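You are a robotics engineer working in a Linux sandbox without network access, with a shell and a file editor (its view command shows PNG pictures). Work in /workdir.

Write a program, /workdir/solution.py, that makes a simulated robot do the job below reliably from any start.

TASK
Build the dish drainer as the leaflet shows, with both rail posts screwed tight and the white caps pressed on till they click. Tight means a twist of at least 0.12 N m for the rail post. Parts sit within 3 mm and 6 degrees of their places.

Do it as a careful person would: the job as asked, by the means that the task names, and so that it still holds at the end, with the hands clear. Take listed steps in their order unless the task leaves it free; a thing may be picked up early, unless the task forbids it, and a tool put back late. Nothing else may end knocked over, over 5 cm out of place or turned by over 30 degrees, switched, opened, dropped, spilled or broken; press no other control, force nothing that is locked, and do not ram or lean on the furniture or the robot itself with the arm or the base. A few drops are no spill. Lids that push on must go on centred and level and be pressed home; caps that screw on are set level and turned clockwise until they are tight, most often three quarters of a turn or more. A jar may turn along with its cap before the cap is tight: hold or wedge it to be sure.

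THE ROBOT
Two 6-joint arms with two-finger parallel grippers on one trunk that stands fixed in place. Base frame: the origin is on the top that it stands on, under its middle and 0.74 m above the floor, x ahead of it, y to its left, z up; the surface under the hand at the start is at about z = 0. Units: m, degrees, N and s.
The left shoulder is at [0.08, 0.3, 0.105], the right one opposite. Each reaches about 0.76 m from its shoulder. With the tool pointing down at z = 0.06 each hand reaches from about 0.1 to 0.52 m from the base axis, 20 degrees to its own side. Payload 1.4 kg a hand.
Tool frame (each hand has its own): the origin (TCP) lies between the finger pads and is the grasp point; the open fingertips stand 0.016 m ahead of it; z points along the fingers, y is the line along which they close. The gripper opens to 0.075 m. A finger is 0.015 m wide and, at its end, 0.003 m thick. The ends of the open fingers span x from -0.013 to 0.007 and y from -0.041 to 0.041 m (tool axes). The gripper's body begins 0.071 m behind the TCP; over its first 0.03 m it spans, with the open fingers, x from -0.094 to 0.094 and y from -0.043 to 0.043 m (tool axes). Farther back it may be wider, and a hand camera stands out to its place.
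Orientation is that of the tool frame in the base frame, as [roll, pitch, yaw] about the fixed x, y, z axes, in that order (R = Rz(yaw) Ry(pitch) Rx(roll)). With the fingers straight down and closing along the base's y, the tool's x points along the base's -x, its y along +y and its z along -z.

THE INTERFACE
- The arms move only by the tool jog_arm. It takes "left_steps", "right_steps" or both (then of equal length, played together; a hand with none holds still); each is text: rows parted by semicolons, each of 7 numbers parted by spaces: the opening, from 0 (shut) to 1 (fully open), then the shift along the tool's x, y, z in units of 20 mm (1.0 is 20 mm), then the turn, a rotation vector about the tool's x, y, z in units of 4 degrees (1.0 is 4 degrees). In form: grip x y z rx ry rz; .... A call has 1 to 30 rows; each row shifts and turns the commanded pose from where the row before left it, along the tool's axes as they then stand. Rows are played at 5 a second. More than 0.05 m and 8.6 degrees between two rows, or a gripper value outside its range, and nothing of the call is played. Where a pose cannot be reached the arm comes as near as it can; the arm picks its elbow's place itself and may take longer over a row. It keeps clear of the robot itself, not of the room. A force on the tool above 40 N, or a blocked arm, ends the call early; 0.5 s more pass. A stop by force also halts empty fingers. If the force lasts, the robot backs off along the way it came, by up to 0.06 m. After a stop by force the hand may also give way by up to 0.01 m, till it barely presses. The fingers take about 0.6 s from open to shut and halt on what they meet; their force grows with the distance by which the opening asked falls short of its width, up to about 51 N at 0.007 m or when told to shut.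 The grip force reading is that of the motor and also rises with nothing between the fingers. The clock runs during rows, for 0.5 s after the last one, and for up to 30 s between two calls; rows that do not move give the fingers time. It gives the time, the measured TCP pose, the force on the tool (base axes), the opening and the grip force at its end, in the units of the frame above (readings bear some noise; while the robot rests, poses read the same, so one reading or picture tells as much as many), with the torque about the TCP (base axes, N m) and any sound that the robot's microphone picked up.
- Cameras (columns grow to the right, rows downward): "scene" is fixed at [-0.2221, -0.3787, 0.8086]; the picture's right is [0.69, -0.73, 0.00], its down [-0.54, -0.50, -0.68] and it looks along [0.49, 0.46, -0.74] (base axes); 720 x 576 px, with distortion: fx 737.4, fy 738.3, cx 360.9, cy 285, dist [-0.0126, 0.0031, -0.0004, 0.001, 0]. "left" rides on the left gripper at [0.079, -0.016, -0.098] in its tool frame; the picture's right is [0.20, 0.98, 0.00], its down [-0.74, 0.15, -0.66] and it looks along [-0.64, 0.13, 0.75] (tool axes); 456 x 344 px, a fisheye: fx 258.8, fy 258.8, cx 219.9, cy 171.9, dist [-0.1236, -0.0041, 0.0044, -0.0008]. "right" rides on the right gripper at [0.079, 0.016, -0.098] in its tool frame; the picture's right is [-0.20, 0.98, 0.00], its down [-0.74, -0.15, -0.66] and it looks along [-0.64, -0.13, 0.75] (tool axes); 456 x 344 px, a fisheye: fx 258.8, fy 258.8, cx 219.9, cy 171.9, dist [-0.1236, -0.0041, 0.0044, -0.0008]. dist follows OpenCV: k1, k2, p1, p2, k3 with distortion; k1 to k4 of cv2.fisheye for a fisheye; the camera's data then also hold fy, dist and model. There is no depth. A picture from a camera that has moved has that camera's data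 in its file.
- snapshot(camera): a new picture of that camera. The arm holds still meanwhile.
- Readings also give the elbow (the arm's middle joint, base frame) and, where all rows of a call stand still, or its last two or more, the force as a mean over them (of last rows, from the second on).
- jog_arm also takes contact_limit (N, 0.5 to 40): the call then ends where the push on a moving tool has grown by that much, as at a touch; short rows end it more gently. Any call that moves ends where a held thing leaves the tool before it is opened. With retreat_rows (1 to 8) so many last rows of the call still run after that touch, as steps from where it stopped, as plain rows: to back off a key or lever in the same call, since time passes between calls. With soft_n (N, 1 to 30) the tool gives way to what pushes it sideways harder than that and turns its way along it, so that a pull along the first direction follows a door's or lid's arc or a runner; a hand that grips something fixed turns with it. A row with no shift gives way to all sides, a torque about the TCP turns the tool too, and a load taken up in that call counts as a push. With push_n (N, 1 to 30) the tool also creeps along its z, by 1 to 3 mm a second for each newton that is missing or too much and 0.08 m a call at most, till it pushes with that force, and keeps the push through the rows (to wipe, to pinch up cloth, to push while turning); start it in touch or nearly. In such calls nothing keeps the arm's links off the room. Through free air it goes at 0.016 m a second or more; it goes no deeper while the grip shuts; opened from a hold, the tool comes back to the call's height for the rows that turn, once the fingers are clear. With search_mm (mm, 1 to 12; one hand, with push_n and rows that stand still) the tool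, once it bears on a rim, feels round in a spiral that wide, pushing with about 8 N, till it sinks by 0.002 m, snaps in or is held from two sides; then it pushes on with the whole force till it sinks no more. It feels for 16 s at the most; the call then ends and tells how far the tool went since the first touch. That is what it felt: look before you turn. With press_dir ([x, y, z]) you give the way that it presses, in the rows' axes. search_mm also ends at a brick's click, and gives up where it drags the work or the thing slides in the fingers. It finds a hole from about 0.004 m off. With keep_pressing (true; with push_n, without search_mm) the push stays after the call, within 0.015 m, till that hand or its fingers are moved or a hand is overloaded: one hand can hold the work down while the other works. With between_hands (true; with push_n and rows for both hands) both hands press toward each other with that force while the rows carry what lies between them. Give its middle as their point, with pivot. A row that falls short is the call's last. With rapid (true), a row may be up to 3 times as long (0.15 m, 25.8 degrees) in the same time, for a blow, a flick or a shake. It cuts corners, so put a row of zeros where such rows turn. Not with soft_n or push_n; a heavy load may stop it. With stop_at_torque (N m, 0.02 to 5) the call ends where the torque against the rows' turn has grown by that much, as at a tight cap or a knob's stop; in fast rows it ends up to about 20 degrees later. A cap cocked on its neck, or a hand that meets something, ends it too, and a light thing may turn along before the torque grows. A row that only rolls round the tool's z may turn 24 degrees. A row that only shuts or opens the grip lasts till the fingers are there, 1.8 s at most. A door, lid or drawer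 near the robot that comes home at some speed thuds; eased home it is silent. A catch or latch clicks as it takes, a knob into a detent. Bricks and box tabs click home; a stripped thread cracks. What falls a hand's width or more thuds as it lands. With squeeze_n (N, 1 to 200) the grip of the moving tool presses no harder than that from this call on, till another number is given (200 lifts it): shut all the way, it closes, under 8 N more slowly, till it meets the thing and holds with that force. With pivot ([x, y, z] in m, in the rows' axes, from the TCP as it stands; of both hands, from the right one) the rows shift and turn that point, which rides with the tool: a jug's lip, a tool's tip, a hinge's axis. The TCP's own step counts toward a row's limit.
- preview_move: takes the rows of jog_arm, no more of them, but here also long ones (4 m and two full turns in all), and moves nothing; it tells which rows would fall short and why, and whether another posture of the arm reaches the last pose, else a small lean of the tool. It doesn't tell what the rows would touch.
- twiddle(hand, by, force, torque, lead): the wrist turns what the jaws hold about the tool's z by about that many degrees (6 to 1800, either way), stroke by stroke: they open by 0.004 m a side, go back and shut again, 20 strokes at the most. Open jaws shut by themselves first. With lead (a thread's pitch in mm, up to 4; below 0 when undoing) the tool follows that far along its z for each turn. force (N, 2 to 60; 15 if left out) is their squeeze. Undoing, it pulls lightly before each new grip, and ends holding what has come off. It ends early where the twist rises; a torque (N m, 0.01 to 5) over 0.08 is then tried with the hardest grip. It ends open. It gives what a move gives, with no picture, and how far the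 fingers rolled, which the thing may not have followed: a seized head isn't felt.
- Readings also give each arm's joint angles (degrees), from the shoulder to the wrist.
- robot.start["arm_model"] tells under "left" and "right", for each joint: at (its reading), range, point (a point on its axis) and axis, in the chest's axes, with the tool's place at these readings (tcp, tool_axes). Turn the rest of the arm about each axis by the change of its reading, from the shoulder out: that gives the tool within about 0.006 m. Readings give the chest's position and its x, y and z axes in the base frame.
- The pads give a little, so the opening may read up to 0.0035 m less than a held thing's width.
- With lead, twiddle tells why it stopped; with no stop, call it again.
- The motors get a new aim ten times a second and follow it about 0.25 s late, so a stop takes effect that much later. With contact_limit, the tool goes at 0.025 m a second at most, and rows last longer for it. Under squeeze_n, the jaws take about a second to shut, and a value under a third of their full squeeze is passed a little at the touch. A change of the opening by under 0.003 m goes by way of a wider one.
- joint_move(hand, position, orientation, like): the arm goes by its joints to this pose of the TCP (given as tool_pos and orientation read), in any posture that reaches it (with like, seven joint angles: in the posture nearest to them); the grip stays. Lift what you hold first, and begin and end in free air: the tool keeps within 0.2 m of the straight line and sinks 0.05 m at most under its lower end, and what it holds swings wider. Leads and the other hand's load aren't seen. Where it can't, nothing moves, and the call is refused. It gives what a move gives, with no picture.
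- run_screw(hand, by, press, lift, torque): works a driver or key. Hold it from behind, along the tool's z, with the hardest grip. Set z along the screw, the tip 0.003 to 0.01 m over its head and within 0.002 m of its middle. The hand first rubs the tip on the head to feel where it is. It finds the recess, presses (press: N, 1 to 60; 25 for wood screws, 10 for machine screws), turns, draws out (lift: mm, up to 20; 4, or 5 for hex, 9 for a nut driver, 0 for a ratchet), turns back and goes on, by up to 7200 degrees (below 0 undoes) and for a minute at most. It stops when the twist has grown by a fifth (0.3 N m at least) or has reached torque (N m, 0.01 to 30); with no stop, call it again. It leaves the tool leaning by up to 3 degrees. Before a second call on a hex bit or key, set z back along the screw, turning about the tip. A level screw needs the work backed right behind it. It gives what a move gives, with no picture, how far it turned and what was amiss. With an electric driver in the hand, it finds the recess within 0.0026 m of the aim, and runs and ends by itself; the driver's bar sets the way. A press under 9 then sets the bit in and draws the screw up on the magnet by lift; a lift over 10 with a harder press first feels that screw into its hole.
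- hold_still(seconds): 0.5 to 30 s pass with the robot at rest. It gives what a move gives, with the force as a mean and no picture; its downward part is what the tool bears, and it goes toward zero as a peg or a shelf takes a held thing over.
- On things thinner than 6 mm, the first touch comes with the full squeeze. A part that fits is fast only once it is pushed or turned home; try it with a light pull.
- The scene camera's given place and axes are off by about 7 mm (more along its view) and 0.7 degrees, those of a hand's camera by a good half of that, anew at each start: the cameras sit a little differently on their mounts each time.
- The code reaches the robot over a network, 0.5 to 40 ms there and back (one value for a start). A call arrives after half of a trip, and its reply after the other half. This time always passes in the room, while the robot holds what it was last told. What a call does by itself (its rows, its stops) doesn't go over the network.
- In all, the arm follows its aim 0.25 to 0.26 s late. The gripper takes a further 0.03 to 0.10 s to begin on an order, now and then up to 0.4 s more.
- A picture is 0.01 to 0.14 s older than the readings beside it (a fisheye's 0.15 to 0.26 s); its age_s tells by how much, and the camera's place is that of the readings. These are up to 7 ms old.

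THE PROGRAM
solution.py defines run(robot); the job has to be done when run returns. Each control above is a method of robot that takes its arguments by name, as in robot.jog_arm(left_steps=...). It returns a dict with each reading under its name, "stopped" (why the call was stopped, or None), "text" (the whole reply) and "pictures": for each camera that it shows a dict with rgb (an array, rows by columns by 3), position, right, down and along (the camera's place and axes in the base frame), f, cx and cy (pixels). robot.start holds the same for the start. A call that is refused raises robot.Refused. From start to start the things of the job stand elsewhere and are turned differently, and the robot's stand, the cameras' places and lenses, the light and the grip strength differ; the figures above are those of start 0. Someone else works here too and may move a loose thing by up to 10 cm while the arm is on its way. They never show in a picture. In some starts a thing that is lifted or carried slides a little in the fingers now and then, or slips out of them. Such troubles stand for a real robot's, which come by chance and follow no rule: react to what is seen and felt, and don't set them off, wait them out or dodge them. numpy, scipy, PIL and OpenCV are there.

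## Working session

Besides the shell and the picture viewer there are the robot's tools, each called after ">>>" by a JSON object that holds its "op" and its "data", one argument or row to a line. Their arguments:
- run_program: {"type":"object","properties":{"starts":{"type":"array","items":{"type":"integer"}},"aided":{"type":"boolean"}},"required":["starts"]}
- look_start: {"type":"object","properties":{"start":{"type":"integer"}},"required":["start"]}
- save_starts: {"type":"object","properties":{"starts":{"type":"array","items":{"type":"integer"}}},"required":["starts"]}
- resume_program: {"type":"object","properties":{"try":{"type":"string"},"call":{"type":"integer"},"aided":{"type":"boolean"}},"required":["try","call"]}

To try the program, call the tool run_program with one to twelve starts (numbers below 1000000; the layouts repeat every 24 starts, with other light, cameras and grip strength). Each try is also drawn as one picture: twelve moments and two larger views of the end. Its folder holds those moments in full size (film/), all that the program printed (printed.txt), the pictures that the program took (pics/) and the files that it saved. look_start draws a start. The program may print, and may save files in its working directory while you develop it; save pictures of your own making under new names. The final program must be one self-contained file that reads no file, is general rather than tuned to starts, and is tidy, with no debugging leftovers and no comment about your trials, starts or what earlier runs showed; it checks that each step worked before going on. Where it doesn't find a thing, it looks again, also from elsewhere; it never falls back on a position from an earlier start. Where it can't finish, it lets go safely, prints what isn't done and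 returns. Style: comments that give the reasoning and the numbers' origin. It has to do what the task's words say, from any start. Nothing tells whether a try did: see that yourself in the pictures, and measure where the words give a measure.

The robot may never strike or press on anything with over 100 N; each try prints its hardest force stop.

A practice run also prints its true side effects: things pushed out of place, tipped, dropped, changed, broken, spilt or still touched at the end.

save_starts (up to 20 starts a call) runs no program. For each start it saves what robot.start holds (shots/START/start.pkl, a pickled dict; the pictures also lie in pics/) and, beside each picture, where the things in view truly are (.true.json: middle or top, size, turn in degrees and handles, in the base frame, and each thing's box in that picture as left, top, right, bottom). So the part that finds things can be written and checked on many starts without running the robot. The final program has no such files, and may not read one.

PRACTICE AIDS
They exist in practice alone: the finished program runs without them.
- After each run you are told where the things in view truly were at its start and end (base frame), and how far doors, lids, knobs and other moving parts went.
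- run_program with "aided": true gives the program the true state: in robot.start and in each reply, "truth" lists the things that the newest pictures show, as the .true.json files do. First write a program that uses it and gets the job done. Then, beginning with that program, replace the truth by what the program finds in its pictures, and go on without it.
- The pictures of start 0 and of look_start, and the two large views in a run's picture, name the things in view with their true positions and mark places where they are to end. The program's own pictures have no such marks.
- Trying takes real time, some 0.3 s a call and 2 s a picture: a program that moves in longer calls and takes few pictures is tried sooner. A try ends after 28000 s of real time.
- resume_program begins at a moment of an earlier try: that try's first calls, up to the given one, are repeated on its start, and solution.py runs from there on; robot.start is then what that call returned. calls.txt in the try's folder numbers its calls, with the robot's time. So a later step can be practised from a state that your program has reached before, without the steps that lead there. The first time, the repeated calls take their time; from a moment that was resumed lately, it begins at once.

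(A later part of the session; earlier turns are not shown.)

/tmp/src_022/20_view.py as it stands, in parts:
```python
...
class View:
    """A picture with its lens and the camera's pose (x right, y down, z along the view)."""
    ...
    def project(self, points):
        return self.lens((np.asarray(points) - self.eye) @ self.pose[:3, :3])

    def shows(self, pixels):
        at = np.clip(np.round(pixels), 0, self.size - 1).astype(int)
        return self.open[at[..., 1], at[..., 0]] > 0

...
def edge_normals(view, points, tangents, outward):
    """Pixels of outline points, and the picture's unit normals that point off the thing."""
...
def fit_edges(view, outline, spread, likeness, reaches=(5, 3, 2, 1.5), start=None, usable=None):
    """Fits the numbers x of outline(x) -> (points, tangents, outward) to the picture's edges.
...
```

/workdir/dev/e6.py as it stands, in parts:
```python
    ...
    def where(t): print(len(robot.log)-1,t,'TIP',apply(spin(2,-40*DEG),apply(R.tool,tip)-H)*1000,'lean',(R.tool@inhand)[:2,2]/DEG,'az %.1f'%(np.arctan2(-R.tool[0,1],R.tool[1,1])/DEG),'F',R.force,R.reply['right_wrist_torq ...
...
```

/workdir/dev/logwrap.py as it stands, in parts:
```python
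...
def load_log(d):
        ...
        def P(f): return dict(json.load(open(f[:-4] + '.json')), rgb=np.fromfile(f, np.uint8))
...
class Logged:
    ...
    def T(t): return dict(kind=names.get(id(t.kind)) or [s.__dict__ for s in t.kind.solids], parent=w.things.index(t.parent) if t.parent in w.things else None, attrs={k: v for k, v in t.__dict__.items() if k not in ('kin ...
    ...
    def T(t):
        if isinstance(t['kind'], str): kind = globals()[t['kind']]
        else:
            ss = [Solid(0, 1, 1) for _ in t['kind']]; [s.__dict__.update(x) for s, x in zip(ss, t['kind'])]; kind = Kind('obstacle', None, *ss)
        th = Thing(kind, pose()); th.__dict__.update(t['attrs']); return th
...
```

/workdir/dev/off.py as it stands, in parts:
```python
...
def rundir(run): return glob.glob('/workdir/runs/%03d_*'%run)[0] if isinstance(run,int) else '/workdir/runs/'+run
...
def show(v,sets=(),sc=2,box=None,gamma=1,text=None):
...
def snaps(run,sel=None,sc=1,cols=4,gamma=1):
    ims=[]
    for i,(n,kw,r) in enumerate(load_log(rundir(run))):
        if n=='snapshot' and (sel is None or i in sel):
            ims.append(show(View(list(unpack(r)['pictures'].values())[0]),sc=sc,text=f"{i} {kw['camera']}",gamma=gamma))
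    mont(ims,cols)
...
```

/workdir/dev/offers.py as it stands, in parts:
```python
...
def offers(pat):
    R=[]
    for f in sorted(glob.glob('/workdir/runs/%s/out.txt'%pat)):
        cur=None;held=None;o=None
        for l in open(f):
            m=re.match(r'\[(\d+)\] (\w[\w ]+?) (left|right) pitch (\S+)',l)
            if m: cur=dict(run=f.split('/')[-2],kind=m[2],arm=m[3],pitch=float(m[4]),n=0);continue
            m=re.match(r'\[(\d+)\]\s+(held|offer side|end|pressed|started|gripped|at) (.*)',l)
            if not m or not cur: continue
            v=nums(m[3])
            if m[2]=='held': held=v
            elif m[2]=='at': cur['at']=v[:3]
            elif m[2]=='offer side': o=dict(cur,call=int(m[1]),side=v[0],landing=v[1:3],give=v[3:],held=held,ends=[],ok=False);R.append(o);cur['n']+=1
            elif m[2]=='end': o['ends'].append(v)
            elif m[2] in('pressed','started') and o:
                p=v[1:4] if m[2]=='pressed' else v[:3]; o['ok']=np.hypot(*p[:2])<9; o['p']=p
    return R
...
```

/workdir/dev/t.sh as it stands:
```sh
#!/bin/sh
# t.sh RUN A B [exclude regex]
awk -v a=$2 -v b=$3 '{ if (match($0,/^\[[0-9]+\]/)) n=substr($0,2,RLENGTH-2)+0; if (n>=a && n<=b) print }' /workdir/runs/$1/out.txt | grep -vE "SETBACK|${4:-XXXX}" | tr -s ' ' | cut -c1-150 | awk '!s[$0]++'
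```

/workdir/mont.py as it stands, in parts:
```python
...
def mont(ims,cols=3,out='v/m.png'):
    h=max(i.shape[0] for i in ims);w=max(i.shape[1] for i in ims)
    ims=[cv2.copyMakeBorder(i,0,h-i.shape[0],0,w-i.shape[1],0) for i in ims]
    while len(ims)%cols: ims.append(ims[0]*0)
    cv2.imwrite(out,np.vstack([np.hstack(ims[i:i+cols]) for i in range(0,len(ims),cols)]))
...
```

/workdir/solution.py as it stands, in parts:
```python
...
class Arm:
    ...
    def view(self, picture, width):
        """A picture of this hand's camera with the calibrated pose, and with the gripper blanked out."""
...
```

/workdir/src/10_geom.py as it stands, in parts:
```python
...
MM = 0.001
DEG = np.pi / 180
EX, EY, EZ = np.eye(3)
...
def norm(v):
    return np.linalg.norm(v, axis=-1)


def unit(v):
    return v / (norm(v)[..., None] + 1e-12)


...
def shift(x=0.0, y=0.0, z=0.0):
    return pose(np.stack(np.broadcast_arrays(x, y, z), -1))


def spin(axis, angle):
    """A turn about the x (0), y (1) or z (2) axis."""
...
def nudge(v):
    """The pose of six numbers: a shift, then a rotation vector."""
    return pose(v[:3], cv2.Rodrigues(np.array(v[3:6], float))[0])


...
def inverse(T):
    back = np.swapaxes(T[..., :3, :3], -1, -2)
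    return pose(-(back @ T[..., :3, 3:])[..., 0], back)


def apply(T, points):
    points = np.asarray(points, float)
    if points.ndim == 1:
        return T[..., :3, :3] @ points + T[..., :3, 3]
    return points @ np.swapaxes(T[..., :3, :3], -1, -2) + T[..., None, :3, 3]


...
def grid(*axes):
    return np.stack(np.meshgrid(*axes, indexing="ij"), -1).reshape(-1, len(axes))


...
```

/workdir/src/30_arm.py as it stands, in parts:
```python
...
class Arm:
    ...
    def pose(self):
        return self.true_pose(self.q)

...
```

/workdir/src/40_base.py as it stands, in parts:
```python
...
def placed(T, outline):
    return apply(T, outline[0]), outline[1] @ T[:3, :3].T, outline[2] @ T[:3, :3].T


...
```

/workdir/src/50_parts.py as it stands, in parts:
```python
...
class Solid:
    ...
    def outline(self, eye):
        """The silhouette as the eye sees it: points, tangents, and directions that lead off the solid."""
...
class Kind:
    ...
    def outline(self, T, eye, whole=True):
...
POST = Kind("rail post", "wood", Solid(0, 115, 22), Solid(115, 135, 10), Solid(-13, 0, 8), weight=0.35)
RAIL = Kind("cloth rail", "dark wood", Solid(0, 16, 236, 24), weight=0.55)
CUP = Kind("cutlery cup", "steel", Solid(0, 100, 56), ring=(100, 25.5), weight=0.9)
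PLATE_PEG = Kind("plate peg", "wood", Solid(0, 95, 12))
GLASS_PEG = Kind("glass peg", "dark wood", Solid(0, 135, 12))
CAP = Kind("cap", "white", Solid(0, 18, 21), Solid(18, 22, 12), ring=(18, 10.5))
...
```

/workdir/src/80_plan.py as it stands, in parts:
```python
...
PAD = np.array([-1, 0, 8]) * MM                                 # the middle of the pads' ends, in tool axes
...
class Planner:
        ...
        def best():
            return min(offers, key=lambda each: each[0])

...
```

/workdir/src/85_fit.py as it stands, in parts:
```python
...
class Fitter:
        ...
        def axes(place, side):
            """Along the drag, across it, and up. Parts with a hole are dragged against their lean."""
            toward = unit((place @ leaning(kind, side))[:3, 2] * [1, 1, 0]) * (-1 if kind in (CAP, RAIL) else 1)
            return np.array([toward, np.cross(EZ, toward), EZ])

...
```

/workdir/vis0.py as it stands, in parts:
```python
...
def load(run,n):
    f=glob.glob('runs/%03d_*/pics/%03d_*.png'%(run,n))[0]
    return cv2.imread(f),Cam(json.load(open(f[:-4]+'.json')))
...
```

```bash
cd /workdir && sed -i "s/elif m\[2\]=='end': o/elif m[2]=='end' and o: o/" dev/offers.py && python3 dev/offers.py '023_*' peg
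```

```text
cap push 0 1
cap pull 1 2
cloth rail push 4 4
cloth rail pull 0 0
cutlery cup push 0 0
cutlery cup pull 2 2
glass peg push 0 1
glass peg pull 3 3
plate peg push 0 8
plate peg pull 10 18
rail post push 2 5
rail post pull 1 7
023_start0 59 rail po 66 -1 give -5.28 11.48 4.63 | -7 4 10 | 2 5 11 | 0 3 9 | FAIL
023_start0 106 rail po 50 1 give 4.86 4.66 11.14 | -5 -1 -1 | 17 1 -2 | FAIL
023_start17 57 rail po 58 -1 give -7.29 13.56 5.87 | -2 0 -7 | 5 1 -8 | -7 -0 -7 | FAIL
023_start17 97 rail po 58 -1 give -6.01 12.59 5.27 | -3 1 -3 | 2 3 -2 | 4 -1 -5 | FAIL
023_start22 53 rail po 34 -1 give -5.86 6.18 9.88 | -4 2 -4 | -2 5 -5 | 1 -0 -7 | FAIL
023_start22 144 rail po 26 -1 give -5.15 3.77 11.72 | -1 1 -5 | 2 4 -6 | 1 2 -7 | FAIL
023_start22 340 plate p 34 -1 give -3.28 5.61 7.27 | -3 4 3 | 4 2 2 | 1 3 2 | FAIL
023_start22 373 plate p 42 1 give 1.95 3.82 8.86 | -3 -6 2 | 10 -8 1 | FAIL
023_start22 393 plate p 42 1 give 1.87 3.47 8.45 | -4 -3 2 | 16 3 2 | FAIL
023_start22 413 plate p -6 1 give -2.44 3.82 7.31 | -6 4 3 | 5 0 -3 | 2 0 -15 | OK
023_start22 429 plate p -6 1 give -2.32 3.54 6.92 | -6 1 6 | 4 1 2 | 1 1 -10 | OK
023_start22 455 plate p 42 -1 give -4.29 7.78 5.96 | -1 2 -4 | 2 1 -2 | 6 4 -5 | FAIL
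023_start22 488 plate p 34 -1 give -4.04 6.59 6.81 | -3 1 1 | 6 -2 -1 | 3 1 -17 | OK
023_start22 512 plate p 26 -1 give -4.53 6.04 8.19 | -4 2 -1 | 3 -2 -3 | 2 1 -19 | OK
023_start22 527 plate p 42 1 give 2.41 3.9 8.87 | -7 -4 2 | 3 -3 1 | -1 -2 -0 | FAIL
023_start22 557 plate p 42 1 give 2.1 3.54 8.48 | -4 -3 3 | 1 -5 2 | -2 -3 1 | FAIL
023_start22 594 glass p 50 1 give 5.07 4.37 12.57 | -4 -2 -1 | 3 -2 -2 | 9 -3 -2 | FAIL
023_start3 83 rail po 34 1 give 3.48 3.47 13.1 | -6 -1 -2 | 6 0 -4 | 4 -3 -3 | FAIL
023_start3 178 rail po 34 -1 give -7.16 8.75 9.77 | -1 -0 -7 | 0 -1 -7 | 5 1 -9 | FAIL
023_start3 329 plate p 34 -1 give -6.16 7.37 7.47 | -2 0 -0 | 1 2 -5 | 0 -2 -18 | OK
023_start3 344 plate p 34 -1 give -5.59 6.77 6.91 | -2 -1 -6 | 0 2 -7 | -0 -1 -19 | OK
023_start3 359 plate p 34 -1 give -6.0 6.81 7.49 | -3 1 -2 | 1 1 -5 | 1 -1 -20 | OK
023_start3 374 plate p 34 -1 give -6.41 7.12 7.69 | -4 0 -1 | 1 1 -3 | 0 -1 -19 | OK
023_start3 389 plate p 34 -1 give -6.56 7.07 7.96 | -6 -3 2 | 0 -3 2 | -1 -5 0 | FAIL
023_start3 411 plate p 42 1 give 4.27 3.62 10.56 | -3 0 -1 | 5 2 -2 | 10 1 -1 | FAIL
023_start8 414 plate p 34 -1 give -6.48 6.38 8.9 | -3 3 0 | 5 4 0 | 4 2 -1 | FAIL
023_start8 443 plate p 34 -1 give -6.55 6.34 8.94 | -4 3 1 | 1 3 0 | -1 2 -0 | FAIL
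023_start8 464 plate p 34 -1 give -6.3 6.14 8.61 | -5 2 3 | 3 1 1 | 2 -1 -12 | OK
023_start8 479 plate p 34 -1 give -6.51 6.22 8.93 | -4 3 0 | 2 2 0 | -0 3 -1 | FAIL
023_start8 506 plate p 34 -1 give -6.28 6.07 8.54 | -5 3 0 | 1 4 -0 | -0 4 -1 | FAIL
023_start8 527 plate p 18 -1 give -5.02 3.71 11.13 | -4 2 0 | 3 1 -1 | 2 1 -1 | FAIL
023_start8 550 plate p 26 -1 give -4.23 3.7 7.64 | -3 -1 -2 | 1 -2 -5 | -0 -0 -15 | OK
023_start8 565 plate p 18 1 give 0.01 1.35 11.86 | -2 -3 2 | 4 -2 3 | 3 -2 2 | FAIL
023_start8 586 plate p 34 1 give 2.35 1.74 10.83 | -2 -4 0 | 1 -4 0 | 4 -1 -1 | FAIL
023_start8 607 plate p 42 1 give 2.84 2.15 8.97 | -2 -3 0 | 8 -3 1 | 14 3 -1 | FAIL
023_start8 642 glass p 34 -1 give -4.67 6.67 7.61 | -3 2 -5 | -1 -2 -5 | -1 1 -19 | OK
023_start8 666 glass p 26 -1 give -6.67 6.7 12.1 | 1 -1 3 | 5 -0 -2 | 10 -0 -13 | OK
023_start8 683 glass p 26 -1 give -6.69 6.13 12.08 | -0 -1 3 | 6 2 -1 | 7 2 -14 | OK
023_start8 707 cap 18 -1 give 2.81 3.64 6.56 | -6 -3 -0 | 12 -3 -0 | FAIL
023_start8 760 cap 42 1 give -2.76 4.27 6.58 | -2 -1 3 | 11 -1 2 | FAIL
023_start9 80 rail po 42 1 give 3.56 3.39 11.86 | -7 -0 -1 | 14 -6 -2 | FAIL
```

```bash
cd /workdir && cp -r src /tmp/src_023 && cat > dev/heldset.py <<'E'
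# python3 dev/heldset.py RUN... : replays with the run's own solution.py, dumps held-part cases to /tmp/held/RUN.pkl
import sys,os,io,contextlib
os.makedirs('/tmp/held',exist_ok=True)
for run_ in sys.argv[1:]:
    g={'__name__':'x'};exec(open(f'/workdir/runs/{run_}/solution.py').read(),g);np=g['np']
    log=g['load_log']('/workdir/runs/'+run_);cases=[];F=g['Fitter'];old=F.see_held;oldtake=F.take;first={}
    def take(s,c):
        r=oldtake(s,c);first['l']=c.part.local.copy();first['n']=0;return r
    def see(s,arm,view,*a):
        p=arm.held;before=p.local.copy();r=old(s,arm,view,*a);i=len(g['ROBOT'][-1].log)-1
        cases.append(dict(run=run_,call=i,kind=p.kind.name,side=arm.side,pic=log[i][2]['pictures'][arm.side],truth=log[i][2].get('truth'),vpose=view.pose,open=view.open,tool=arm.pose,before=before,after=p.local.copy(),first=first['l'],n=first['n'],base=s.survey.base.pose,width=arm.width,grey=s.eyes.grey[arm]));first['n']+=1
        return r
    F.see_held=see;F.take=take
    with contextlib.redirect_stdout(io.StringIO()):
        try: g['main'](g['Logged'](None,log))
        except g['End']: pass
        except AssertionError as e: print('diverged',e,file=sys.stderr)
    g['pickle'].dump(cases,open(f'/tmp/held/{run_}.pkl','wb'));print(run_,len(cases))
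E
(python3 dev/heldset.py 023_start3 023_start22 023_start17 > /tmp/h1.txt 2>&1 &) ; timeout 560 python3 dev/heldset.py 023_start8 023_start0; cat /tmp/h1.txt
```

```text
023_start8 34
023_start0 6
023_start3 56
023_start22 70
023_start17 4
```

```bash
cd /workdir && dev/t.sh 023_start8 695 830 "base |sight hold| at " | head -90
```

```text
[699] sight cap 0.97 [176.98 97.04 8.89] [1.59 0.66] [0.01 0.03]
[699] sight cap 0.93 [ 99.74 173.73 8.94] [1.93 0.05] [-0.01 0.03]
[699] sight cap 0.93 [56.18 88.98 8.93] [1.12 0.74] [-0.02 0.02]
[700] cap left pitch 18.00 cost 2.95 [176.98 97.04 8.89] to [355.1 108.67 142. ] t 1423.90
[702] sight cap 0.74 [176.93 96.93 8.89] [-0.05 -0.1 ] [0.01 0.03]
[704] gripped 19.80 58.30
[707] held 0.72 [1.56 0.23 0.23] [-0. 0.08 -1.7 ]
[707] offer side -1 (-4, 0) give [ 2.81 -0.17 3.64] [6.56 5.12]
[708] end [-5.98 -2.66 -0.34] [-11.44 0.08] [ 2.09 -0.37 2.9 ]
[709] end [12.36 -2.63 -0.06] [-13.26 0.19] [-3.91 -1.07 -2. ]
[712] held 0.79 [-0.05 0.02 0.14] [ 0. 0.02 -0.79]
[712] offer side -1 (-7, 0) give [ 2.65 -0.19 3.42] [6.71 5.09]
[713] end [-9.76 -0.09 -0.33] [-11.42 -0.72] [1.56 0.12 1.7 ]
[714] end [13.33 -1.19 -2.11] [-13.34 -0.37] [-5.11 -0.62 -2.4 ]
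[717] held 0.71 [-0.07 0.21 0.05] [ 0. 0.01 -0.43]
[717] offer side -1 (-5, 2.5) give [ 2.55 -0.17 3.34] [6.77 5.12]
[718] end [-2.75 2.08 -0.66] [-12.11 -1.02] [ 3.57 -1.47 3.3 ]
[719] end [11.98 -0.32 -3.47] [-13.08 -0.4 ] [-4.42 0.38 -2.8 ]
[720] end [ 5.03 0.37 -12.67] [-0.36 -0.63] [-1.77 -0.36 2.7 ]
[721] pressed 6.00 [ 6.1 -3.78 -0.91] [-0.19 -0.39] [-0.1 0.3 6.4] snap
[730] sight cap 0.92 [ 99.25 174.02 8.93] [-0.48 0.29] [-0.01 0.03]
[730] sight cap 0.97 [56.44 88.46 8.93] [ 0.26 -0.52] [-0.02 0.02]
[731] cap left pitch 42.00 cost 4.25 [56.44 88.46 8.93] to [280.4 110.17 142. ] t 1472.30
[734] sight cap 0.46 [55.18 88.26 8.94] [-1.25 -0.2 ] [-0.02 0.03]
[736] gripped 19.60 58.20
[739] held 0.68 [1.98 1.12 0.23] [-0. -0. -4.5]
[739] offer side 1 (-4, 0) give [-2.77 -0.01 3.18] [6.5 4.7]
[740] end [-2.77 1.91 -1.56] [-12.1 0. ] [-2.54 0.09 3. ]
[741] end [12.74 1.73 -4.8 ] [-14.4 0.01] [-3.04 0.04 3.6 ]
[742] end [ 0.11 1.99 -11.5 ] [-0.24 0.24] [-1.69 0.34 4. ]
[743] pressed 6.00 [ 1.57 -4.06 0.94] [-0.79 0.25] [ 2.1 -1.6 2.9] snap
[752] sight cap 0.94 [ 99.53 173.79 8.92] [ 0.28 -0.23] [-0.01 0.03]
[753] cap right pitch 42.00 cost 4.44 [ 99.53 173.79 8.92] to [280.25 45.15 142. ] t 1533.50
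[755] sight cap 0.69 [ 99.39 172.08 8.92] [-0.15 -1.71] [-0. 0.03]
[757] gripped 19.80 58.10
[760] held 0.51 [3.85 5.77 0.1 ] [ 0. 0. -9.22]
[760] offer side 1 (-4, 0) give [-2.76 -0.13 4.27] [6.58 5.88]
[761] end [-2.05 -1.06 2.7 ] [-11.35 0.04] [-3.18 -0.27 3.9 ]
[762] end [10.92 -0.99 1.7 ] [-13.57 0.05] [-6.18 -0.78 5.6 ]
[765] held 0.75 [ 0.01 -0.14 -0.01] [-0. 0.02 -0.32]
[765] offer side 1 (-7, 0) give [-1.73 -0.03 3.33] [7.07 5.84]
[766] end [-2.72 -1.13 -4.43] [-13.18 -0.16] [-5.47 -0.9 4.2 ]
[767] end [11.03 -0.58 -5.82] [-13.64 -0.11] [-4.53 -1.31 5.3 ]
[770] held 0.62 [0.21 0.1 0.02] [ 0. 0.01 -0.46]
[770] offer side 1 (-5, 2.5) give [-1.68 -0.01 3.27] [7.08 5.79]
[771] end [-5.78 1.91 2.49] [-11.07 0.32] [-5.15 -1.15 5.7 ]
[772] end [11.17 3.44 -4.74] [-14.44 -0.12] [-6.91 -1.48 3.9 ]
[773] end [ 4.25 -0.81 -6.78] [-0.65 0.69] [-3.44 0.4 5.5 ]
[774] pressed 6.00 [-4.23 -2.13 2.9 ] [-0.3 -0.6] [0.9 0.4 3.5] 
[775] pressed 15.00 [-0.93 2.24 0.29] [-0.71 -1.03] [0.7 0.6 3.8] 
[776] pressed 16.28 [ 2.85 7.74 -0.16] [-0.95 -1.21] [-0.2 -0.9 4.8] 
Setback: the cap has not clicked.
[778] refused left [-48.42 7.01 90.71 64.02 -0.21 7.15]
[779] cap right pitch 18.00 cost 4.42 [280.67 44.26 142. ] to [280.67 44.26 142. ] t 1579.20
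[782] sight cap 0.89 [281.15 44.47 141.97] [0.97 0.45] [-0. -0.]
[784] gripped 19.80 58.00
[785] pressed 6.00 [-0.27 1.18 -0.91] [ 0.06 -0.04] [2.1 3.3 6.3] 
[786] pressed 15.00 [-0.75 0.81 -1.1 ] [-0.06 -0.2 ] [1. 1.7 6.8] 
[787] pressed 22.00 [-0.57 0.89 -1.51] [ 0. -0.13] [ 1.8 1.8 10.2] 
[789] refused left [-47.12 8.13 89.22 66.97 -11.35 -28.66]
[790] refused left [-49.83 9. 88.04 69.21 10.32 43.31]
[791] cap right pitch 26.00 cost 4.75 [280.18 44.01 142. ] to [280.18 44.01 142. ] t 1596.20
[794] sight cap 0.77 [281.97 46.18 142.01] [2.19 1.97] [-5.14 -1.08]
[796] gripped 20.00 57.70
[797] pressed 6.00 [ 2.61 6.35 -1.77] [-0.93 -0.47] [-0.1 -0.4 5.5] 
[798] pressed 15.00 [ 3.8 7.33 -2.22] [-0.32 -0.41] [-0.8 -0.4 8.6] 
[799] pressed 22.00 [ 3.99 7.81 -2.32] [-0.19 -0.35] [-1.6 -2. 6.9] 
[801] cap right pitch 18.00 cost 4.75 [280.59 44.37 142. ] to [280.59 44.37 142. ] t 1613.90
[804] sight cap 0.86 [280.39 44.2 142. ] [-0.12 -0.08] [-0. -0.01]
[806] gripped 19.80 57.60
[807] pressed 6.00 [-4.21 0.06 -0.44] [-0.03 -0.21] [2.8 1.5 3.9] 
[808] pressed 15.00 [-4.21 0.42 -1.35] [-0.03 -0.11] [ 0.3 -0.5 8.7] 
[809] pressed 22.00 [-4.08 0.52 -1.47] [-0.13 -0.11] [ 0.9 -0.2 7.9] 
[811] refused left [-48.06 14.93 80.55 74.26 -1.01 6.95]
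[812] refused left [-47.39 -0.55 100.44 53.93 -5.2 -4.75]
[813] cap right pitch 26.00 cost 4.94 [280.5 44.28 142. ] to [280.5 44.28 142. ] t 1630.70
[816] sight cap 0.60 [281.84 45.59 142.07] [2.17 0.22] [-4.34 4.78]
[818] gripped 20.00 57.40
[819] pressed 6.00 [ 2.18 1.46 -1.51] [-0.89 0.66] [2.3 4. 3.9] 
[820] pressed 15.00 [ 3.01 -0.2 -2.01] [-0.67 0.07] [1.2 3. 4.1] 
[821] pressed 22.00 [ 3.63 -0.06 -2.78] [-0.31 -0.14] [0.2 0.4 8.7] 
[823] cap right pitch 18.00 cost 4.97 [280.35 44.62 142. ] to [280.35 44.62 142. ] t 1649.70
[826] sight cap 0.80 [281.24 44.33 142. ] [ 0.81 -0.24] [-0. -0.]
[828] gripped 19.80 58.50
[829] pressed 6.00 [ 0.35 -0.18 -0.37] [-0.08 -0.07] [1.7 3.9 3.4] 
[830] pressed 15.00 [-0.04 -0.35 -0.56] [-0.14 -0.19] [1.5 1.5 3. ] 
```

```bash
cd /workdir && cat > /tmp/a.py <<'E'
exec(open('/workdir/dev/off.py').read())
log=load_log(rundir('023_start8'))
for i,(n,kw,r) in enumerate(log):
    if not isinstance(r,str) and (r.get('heard') or 'heard' in r.get('text','')): print(i,n,r.get('heard'))
last=None
for i,(n,kw,r) in enumerate(log):
    if i>750 and n=='snapshot':
        t=[(t['centre'],t.get('tilt')) for t in r.get('truth',[]) if 'cap' in t['name']]
        if t!=last and i<830: print(i,t)
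        last=t
snaps('023_start8',[755,760,765,770,782,794,804,816],1,4)
E
python3 /tmp/a.py; cat runs/023_start8/printed.txt | head
```

```text
720 jog_arm snap
742 jog_arm snap
784 jog_arm snap
752 []
```

View /workdir/v/m.png

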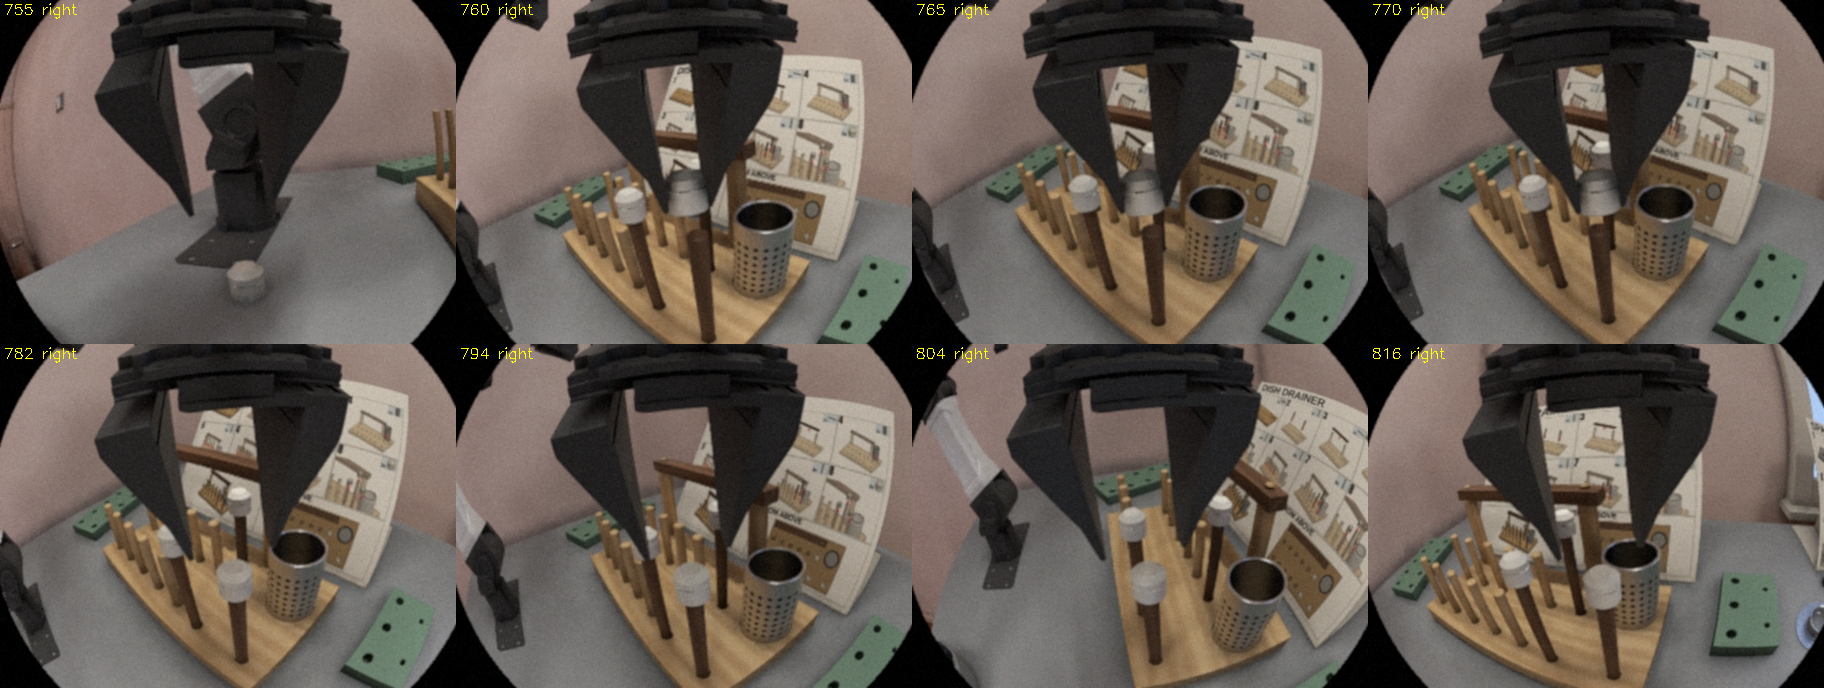

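```bash
cd /workdir && cat > /tmp/a.py <<'E'
exec(open('/workdir/dev/off.py').read())
log=load_log(rundir('023_start8'));last=None
for i,(n,kw,r) in enumerate(log):
    if 690<i<800 and n=='snapshot':
        t=[(t['centre'][:2],t.get('tilt')) for t in r.get('truth',[]) if 'glass' in t['name']]
        if t!=last and len(t)==3: print(i,t);last=t
E
python3 /tmp/a.py; dev/t.sh 023_start22 582 625 "sight hold"; head -30 runs/023_start9/out.txt | cut -c1-150
```

```text
691 [([0.359, 0.105], 0), ([0.284, 0.107], 0), ([0.283, 0.043], 1)]
694 [([0.359, 0.105], 0), ([0.284, 0.107], 0), ([0.283, 0.042], 0)]
712 [([0.359, 0.106], 0), ([0.284, 0.107], 0), ([0.283, 0.042], 0)]
794 [([0.359, 0.106], 0), ([0.284, 0.107], 0), ([0.282, 0.042], 0)]
[583] base 50 50 4.47 [-0.58 -0.03] 0.01
[583] base 52 57 4.03 [0.09 0.27] 0.03
[583] base 56 59 3.34 [-0.15 0.04] 0.03
[583] sight cap 0.97 [157.67 175.88 8.87] [0.27 0.27] [0. 0.04]
[583] sight cap 0.97 [132.02 122.85 8.87] [0.32 0.55] [-0. 0.04]
[583] sight cap 0.97 [114.83 -39.39 8.9 ] [0.72 0.68] [-0.01 -0.02]
[584] refused left [-65.27 34.13 65.16 38.36 10. 16.09]
[585] refused left [-67.25 37.18 59.61 44.05 18.9 27.35]
[586] glass peg left pitch 50.00 cost 6.44 [ 374.49 -193.51 73.42] to [429.42 153.98 77.5 ] t 1200.50
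[589] sight glass peg 0.82 [ 373.89 -192.41 73.37] [-0.61 1.1 ] [0.05 0. ]
[590] at [-0.94 1.3 -1.02] tips 106.40 [ 5.5 -6.1 2.4]
[591] gripped 10.90 55.00
[594] base 17 18 9.38 [0.12 0.49] 0.05
[594] held 0.89 [0.01 1.24 0.43] [-0. 0.14 -0.48]
[594] offer side 1 (-4, 0) give [ 5.07 -0.69 4.37] [12.57 9.95]
[595] end [-4.09 -1.63 -1.41] [11.52 -0.07] [ 0.63 -0.31 6.8 ]
[596] end [ 3.21 -1.66 -2.27] [11.63 0. ] [-5.85 -0.19 1.5 ]
[597] end [ 9.15 -3.26 -1.7 ] [-2.09 0.06] [1.74 0.17 6.6 ]
[600] base 17 18 1.72 [-1.5 0.78] 0.22
[600] held 0.82 [ 0.28 -2.63 1.34] [-0. 0.46 1.16]
[600] offer side 1 (-7, 0) give [ 4.84 -0.64 4.15] [12.58 9.85]
[601] end [-12.43 -1.96 -1.97] [12.38 -0.17] [ 4.02 -0.65 4.9 ]
[602] end [ 7.03 -0.68 -4.21] [11.08 -0.52] [-4.05 -0.52 1. ]
[603] end [10.01 -2.13 -1.3 ] [-2.82 0.02] [ 2.66 -0.06 6.5 ]
[606] base 19 20 0.20 [ 0.6 -0.26] -0.05
[606] held 0.63 [ 0.29 -10.23 0.97] [ 0.01 -0.87 5.02]
[606] offer side 1 (-5, 2.5) give [ 4.67 -0.59 3.97] [12.27 9.52]
[607] end [-11.04 1.55 -3.21] [12.3 -3.23] [-0.54 0.98 5.7 ]
[608] end [ 8.29 1.57 -5.96] [10.99 -3.23] [-4.74 0.3 0.8 ]
[609] end [11.47 0.92 -1.88] [-2.62 -3.22] [3.47 1.28 5.9 ]
[612] base 15 15 0.98 [1.04 0.76] 0.06
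[612] held 0.65 [0.12 0.24 2.28] [ 0. -0.17 -0.14]
[612] offer side 1 (-5, -2.5) give [5.71 0.59 5.02] [11.53 9.78]
[613] end [-11.81 -5.83 -7.66] [13.44 -5.62] [-0.07 0.31 4.8 ]
[614] end [ 8.78 -5.28 -10.22] [10.85 -5.72] [-3.91 0.71 0.2 ]
[615] end [14.7 -3.61 -4.65] [-3.08 -6.18] [ 1.28 -0.4 8.4 ]
[618] base 19 19 0.58 [0.75 0.56] 0.23
[618] held 0.44 [-0.65 1.87 3.66] [ 0.02 -0.57 -0.8 ]
[618] offer side 1 (-9, 0) give [5.64 0.65 4.87] [11.66 9.66]
[619] end [-18.99 -3.22 -10.97] [13.93 -5.65] [-0.22 -0.82 1.4 ]
[620] end [ 9.76 -4.43 -13.23] [10.64 -5.53] [-4.86 0.98 -1.2 ]
[621] end [13.63 -3.54 -6.5 ] [-3.2 -5.85] [-0.01 -1.17 8.1 ]
Setback: the glass peg does not go into its place.
[621] glass peg left pitch 55.84 cost 1.87 [432.5 142.9 88.75] to [429.25 156.88 77.5 ] t 1277.10
[624] base 36 37 1.63 [ 0.13 -0.77] 0.02
[624] held 0.63 [-0.59 1.03 4.53] [ 0.01 -0.38 -0.54]
[624] offer side 1 (-4, 0) give [4.79 2.74 4.76] [10.11 12.01]
[625] end [-12.39 -8.73 -1.98] [13.28 -9.59] [2.18 2. 0.9 ]
[45] leaflet [0.48 0.11 0.  ] -1.69 0.71
[45]   guess holder of the plate pegs 0.48 0.77 [312.91 371.81  11.01] [0. 0. 1.]
[45]   holder [312.86 371.82] 171.10 [0.84 0.46 0.94 0.82 0.92 0.79 0.93 0.84 0.87 0.8 ]
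[45]   holder [312.86 371.82] -8.90 [0.8  0.87 0.84 0.93 0.79 0.92 0.82 0.94 0.46 0.84]
[45]   guess holder of the posts 0.58 0.73 [ 378.97 -139.98   10.98] [0. 0. 1.]
[45]   holder [ 378.9  -139.91] -2.23 [0.71 0.77 0.92 0.9  0.92]
[45]   holder [ 379.21 -139.87] 177.76 [0.39 0.1  0.44 0.44 0.38]
[45]   guess cloth rail 0.80 0.98 [156.61  97.43   8.03] [-0. -0.  1.]
[45]   guess cap 0.32 0.98 [ 229.98 -220.31    9.  ] [-0. -0.  1.]
[45]   guess cap 0.31 0.98 [ 179.05 -169.53    9.  ] [-0. -0.  1.]
[45]   guess cap 0.28 0.95 [ 94.   -10.54   9.  ] [-0.  0.  1.]
[73] rail post left pitch 42.00 cost 4.48 [ 342.99 -163.51   79.49] to [438.12 242.87  85.5 ] t 167.50
[75]   sight holder of the posts nan [ 378.9  -139.91   10.97] [0. 0.] [0.03 0.01]
[75]   sight rail post 0.89 [ 343.12 -163.76   79.47] [-0.03 -0.35] [0.18 0.12]
[76]   at [ 0.84 -0.09 -0.95] tips 98.60 [ 4.7 -5.3  1.3]
[77]   gripped 20.50 53.50
[80]   base 12 12 6.41 [-0.48  0.6 ] 0.06
[80]   held 0.82 [ 1.8   0.35 -0.03] [-0.   -0.18 -0.36]
[80]   offer side 1 (-4, 0) give [ 3.56 -1.19  3.39] [11.86 10.84]
[81]     end [-6.84 -0.23 -1.19] [12.31 -0.17] [ 3.2  -2.39  3.9 ]
[82]     end [14.28 -5.8  -2.15] [10.15  0.61] [-5.2   1.47 -0.3 ]
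[85]   base 12 12 2.07 [-0.8 -1.7] 0.07
[85]   held 0.78 [-0.14  0.29  0.02] [-0.    0.18 -0.18]
[85]   offer side 1 (-7, 0) give [ 3.5  -1.18  3.31] [11.91 10.82]
[86]     end [-9.55 -0.51 -1.47] [12.13  0.36] [ 3.18 -1.67  3.4 ]
[87]     end [ 2.98 -1.18 -1.97] [11.57  0.32] [-6.7   1.26  0.  ]
[88]     end [ 1.66 -4.39 -3.  ] [-0.7   1.38] [ 1.41 -1.31  7.2 ]
[91]   base 12 12 1.11 [0.27 1.  ] 0.40
[91]   held 0.76 [ 0.05 -0.2   0.04] [-0.    0.2  -0.03]
[91]   offer side 1 (-5, 2.5) give [ 3.55 -1.24  3.35] [11.93 10.81]
```

```bash
cd /workdir && cat > dev/hs.py <<'E'
exec(open('/workdir/dev/off.py').read())
KINDS={k.name:k for k in (POST,RAIL,CUP,PLATE_PEG,GLASS_PEG,CAP)}
def cases(maxn=5):
    for f in sorted(glob.glob('/tmp/held/*.pkl')):
        for c in pickle.load(open(f,'rb')):
            if c['n']>maxn: continue
            v=View(dict(c['pic'],rgb=cv2.imdecode(c['pic']['rgb'],1)[...,::-1]));v.pose=c['vpose'];v.open=c['open'];v.limbs=[];c['view']=v;k=c['k']=KINDS[c['kind']]
            m=apply(c['tool']@c['before'],k.middle);ts=[t for t in c['truth'] or [] if t['name']==c['kind'] and norm(np.array(t['centre'])-m)<0.03]
            c['tilt']=min(ts,key=lambda t:norm(np.array(t['centre'])-m))['tilt'] if ts else np.nan
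            yield c
def tilt(c,local): return np.arccos((c['tool']@local)[2,2])/DEG
E
cat > /tmp/a.py <<'E'
exec(open('/workdir/dev/hs.py').read())
e0=[];e1=[]
for c in cases():
    a,b=tilt(c,c['before'])-c['tilt'],tilt(c,c['after'])-c['tilt']
    if c['n']==0: e0.append(a);e1.append(b)
    if abs(b)>2.5 or abs(a)>3.5: print(c['run'][4:],c['call'],c['kind'],c['n'],'%.1f %.1f'%(a,b))
print(np.nanmean(e0),np.nanstd(e0),np.nanmean(e1),np.nanstd(e1),len(e0))
E
python3 /tmp/a.py
```

```text
start22 557 plate peg 0 1.8 2.5
start22 563 plate peg 1 2.5 3.4
start22 569 plate peg 2 2.8 3.0
start22 600 glass peg 1 -7.7 -6.6
start22 606 glass peg 2 -10.8 -5.9
start22 612 glass peg 3 -13.0 -13.4
start22 618 glass peg 4 -18.3 -18.3
start22 624 glass peg 5 -21.8 -23.7
start3 417 plate peg 1 -10.9 -5.2
start3 423 plate peg 2 -18.8 -16.4
start3 429 plate peg 3 -21.8 -24.2
start3 436 plate peg 4 -23.1 -23.1
start3 443 plate peg 5 -23.5 -23.5
-0.1411414592545396 0.5977024128370352 0.29254168031630434 0.9045480350151092 50
```

```bash
cd /workdir && cat > /tmp/a.py <<'E'
exec(open('/workdir/dev/hs.py').read())
ims=[]
for c in cases():
    if (c['run'][4:],c['call']) in [('start3',411),('start3',417),('start3',423),('start22',594),('start22',600),('start22',612)]:
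        v,k=c['view'],c['k'];T0=c['tool']@c['first'];P=c['tool']@pose(PAD)
        Ts=[P@spin(1,a*DEG)@inverse(P)@T0 for a in np.arange(-40,40,.5)]
        sg=np.sign((c['tool']@c['before'])[:2,2]@np.array([T[:2,2] for T in Ts]).T)
        i=np.argmin([abs(np.arccos(T[2,2])/DEG*s-c['tilt']) for T,s in zip(Ts,sg)]);print(c['call'],-40+i/2)
        ims.append(show(v,[v.project(k.outline(T,v.eye)[0]) for T in (T0,Ts[i])],3,(190,0,290,215),text=c['call']))
mont(ims,6)
E
python3 /tmp/a.py
```

```text
594 0.0
600 7.0
612 19.0
411 0.0
417 11.0
423 24.5
```

View /workdir/v/m.png

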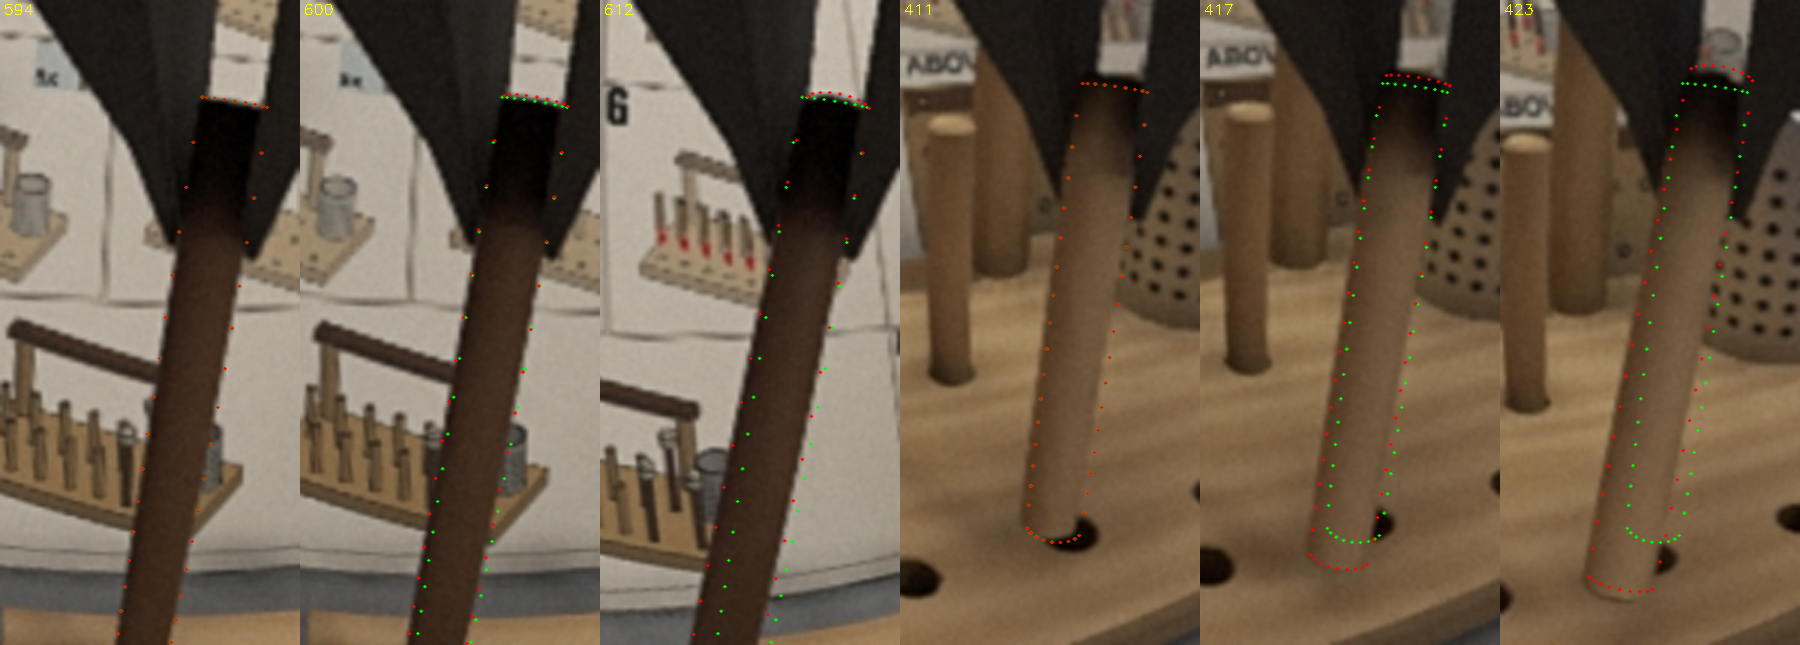

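```bash
cd /workdir && cat > /tmp/a.py <<'E'
exec(open('/workdir/dev/hs.py').read())
def edgy(view,outline,shifts):
    points,tangents,outward=outline
    n=edge_normals(view,points,tangents,outward)[1];t=n[:,::-1]*[1,-1];px=view.project(points+shifts[:,None])
    S=lambda p: cv2.remap(view.smooth,p.astype(np.float32),None,cv2.INTER_LINEAR)
    ins=S(px-1.2*n);out=S(px+1.2*n)
    d=np.maximum(norm(ins-out)-TW*norm(S(px+1.2*t)-S(px-1.2*t))-IW*norm(ins-S(px-3.6*n)),0)
    return np.where(view.shows(px),d/(d+K),UN).sum(1)
def square(local):
    # nearest pose that lies square between the pads
    y=local[1,:3]*[1,1,0];y=unit(y);R=nudge(np.r_[0,0,0,np.cross(local[:3,:3]@y,EY)])
    T=pose(PAD)@R@pose(-PAD)@local;T[1,3]=0;return T
def see(c,local):
    v,k,tool=c['view'],c['k'],c['tool'];T=tool@square(local);pad=tool@pose(PAD);best=(-1e9,)
    slides=grid(np.arange(-1,1.01,1/12)*max(k.half.max()/4,5*MM),np.arange(-4,5,2)*MM,np.array([-.6,0,.6])*MM)
    for turn in np.arange(-30,31,1.5)*DEG:
        U=pad@spin(1,turn)@inverse(pad)@T;axis=U[:3,0 if k is RAIL else 2];axes=np.c_[axis,np.cross(tool[:3,1],axis),tool[:3,1]]
        s=edgy(v,k.outline(U,v.eye),slides@axes.T)
        s=s-W*(np.log1p((slides/[3*MM,1.5*MM,1*MM])**2).sum(1)+np.log1p((turn/(1.5*DEG))**2))
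        if s.max()>best[0]: best=s.max(),pose(axes@slides[s.argmax()])@U,pose(pad[:3,3],axes)
    _,U,fr=best;o=k.outline(U,v.eye);mv=lambda x: fr@nudge(x)@inverse(fr)
    x,_,h=fit_edges(v,lambda x: placed(mv(x),o),np.array([1*MM,.5*MM,.3*MM,.1*DEG,.3*DEG,SP*DEG]),None,(2,1.5))
    return inverse(tool)@mv(x)@U,h.mean()
C=list(cases());rng=np.random.default_rng(0)
for TW,IW,K,UN,W,SP in [(1,.5,12,.35,.5,.5)]:
    E=[];t=time.time()
    for c in C:
        L,h=see(c,c['first']);e=tilt(c,L)-c['tilt'];k=c['k']
        P=pose(PAD)@spin(1,rng.normal()*8*DEG)@pose(-PAD)@square(L)@(shift(x=rng.normal()*3*MM) if k is RAIL else shift(z=rng.normal()*3*MM));L2,h2=see(c,P)
        d=apply(L2,k.low*EZ)-apply(L,k.low*EZ);d0=(apply(L,k.low*EZ)-apply(c['first'],k.low*EZ))@c['first'][:3,:3]
        E.append((e,norm(d)*1e3,c['n']))
        if abs(e)>2 or norm(d)>2.5*MM or h<.5: print(c['run'][4:],c['call'],k.name,c['n'],'err %.1f'%e,'%.2f'%h,(d0*1e3).round(1),'pert',(d*1e3).round(1))
    E=np.array(E);print(len(E),np.nanstd(E[:,0]),np.nanstd(E[E[:,2]==0,0]),np.median(E[:,1]),(time.time()-t)/len(E)/2)
E
python3 /tmp/a.py
```

```text
start0 59 rail post 0 err nan 0.78 [-10.8  -1.   -8. ] pert [ 3.1  0.6 -1.9]
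start0 65 rail post 1 err nan 0.68 [-7.5 -0.4 -8.1] pert [ 0.4 -0.4  2.9]
start0 71 rail post 2 err nan 0.68 [-1. -0. -8.] pert [-0.1 -0.5  4.9]
start17 57 rail post 0 err nan 0.57 [-45.9   0.8  12.5] pert [ 0.  -0.2  4. ]
start17 63 rail post 1 err nan 0.39 [25.3 -0.8  3.5] pert [ 0.9  0.2 -0.8]Traceback (most recent call last):
  File "/tmp/a.py", line 28, in <module>
    L,h=see(c,c['first']);e=tilt(c,L)-c['tilt'];k=c['k']
        ~~~^^^^^^^^^^^^^^
  File "/tmp/a.py", line 18, in see
    s=edgy(v,k.outline(U,v.eye),slides@axes.T)
             ~~~~~~~~~^^^^^^^^^
  File "/workdir/src/50_parts.py", line 89, in outline
    points, tangents, outward = join(*[s.outline(eye) for s in self.solids])
                                       ~~~~~~~~~^^^^^
  File "/workdir/src/50_parts.py", line 61, in outline
    return placed(pose(self.middle), join(*parts))
  File "/workdir/src/40_base.py", line 19, in placed
    return apply(T, outline[0]), outline[1] @ T[:3, :3].T, outline[2] @ T[:3, :3].T
                    ~~~~~~~^^^
IndexError: tuple index out of range
```

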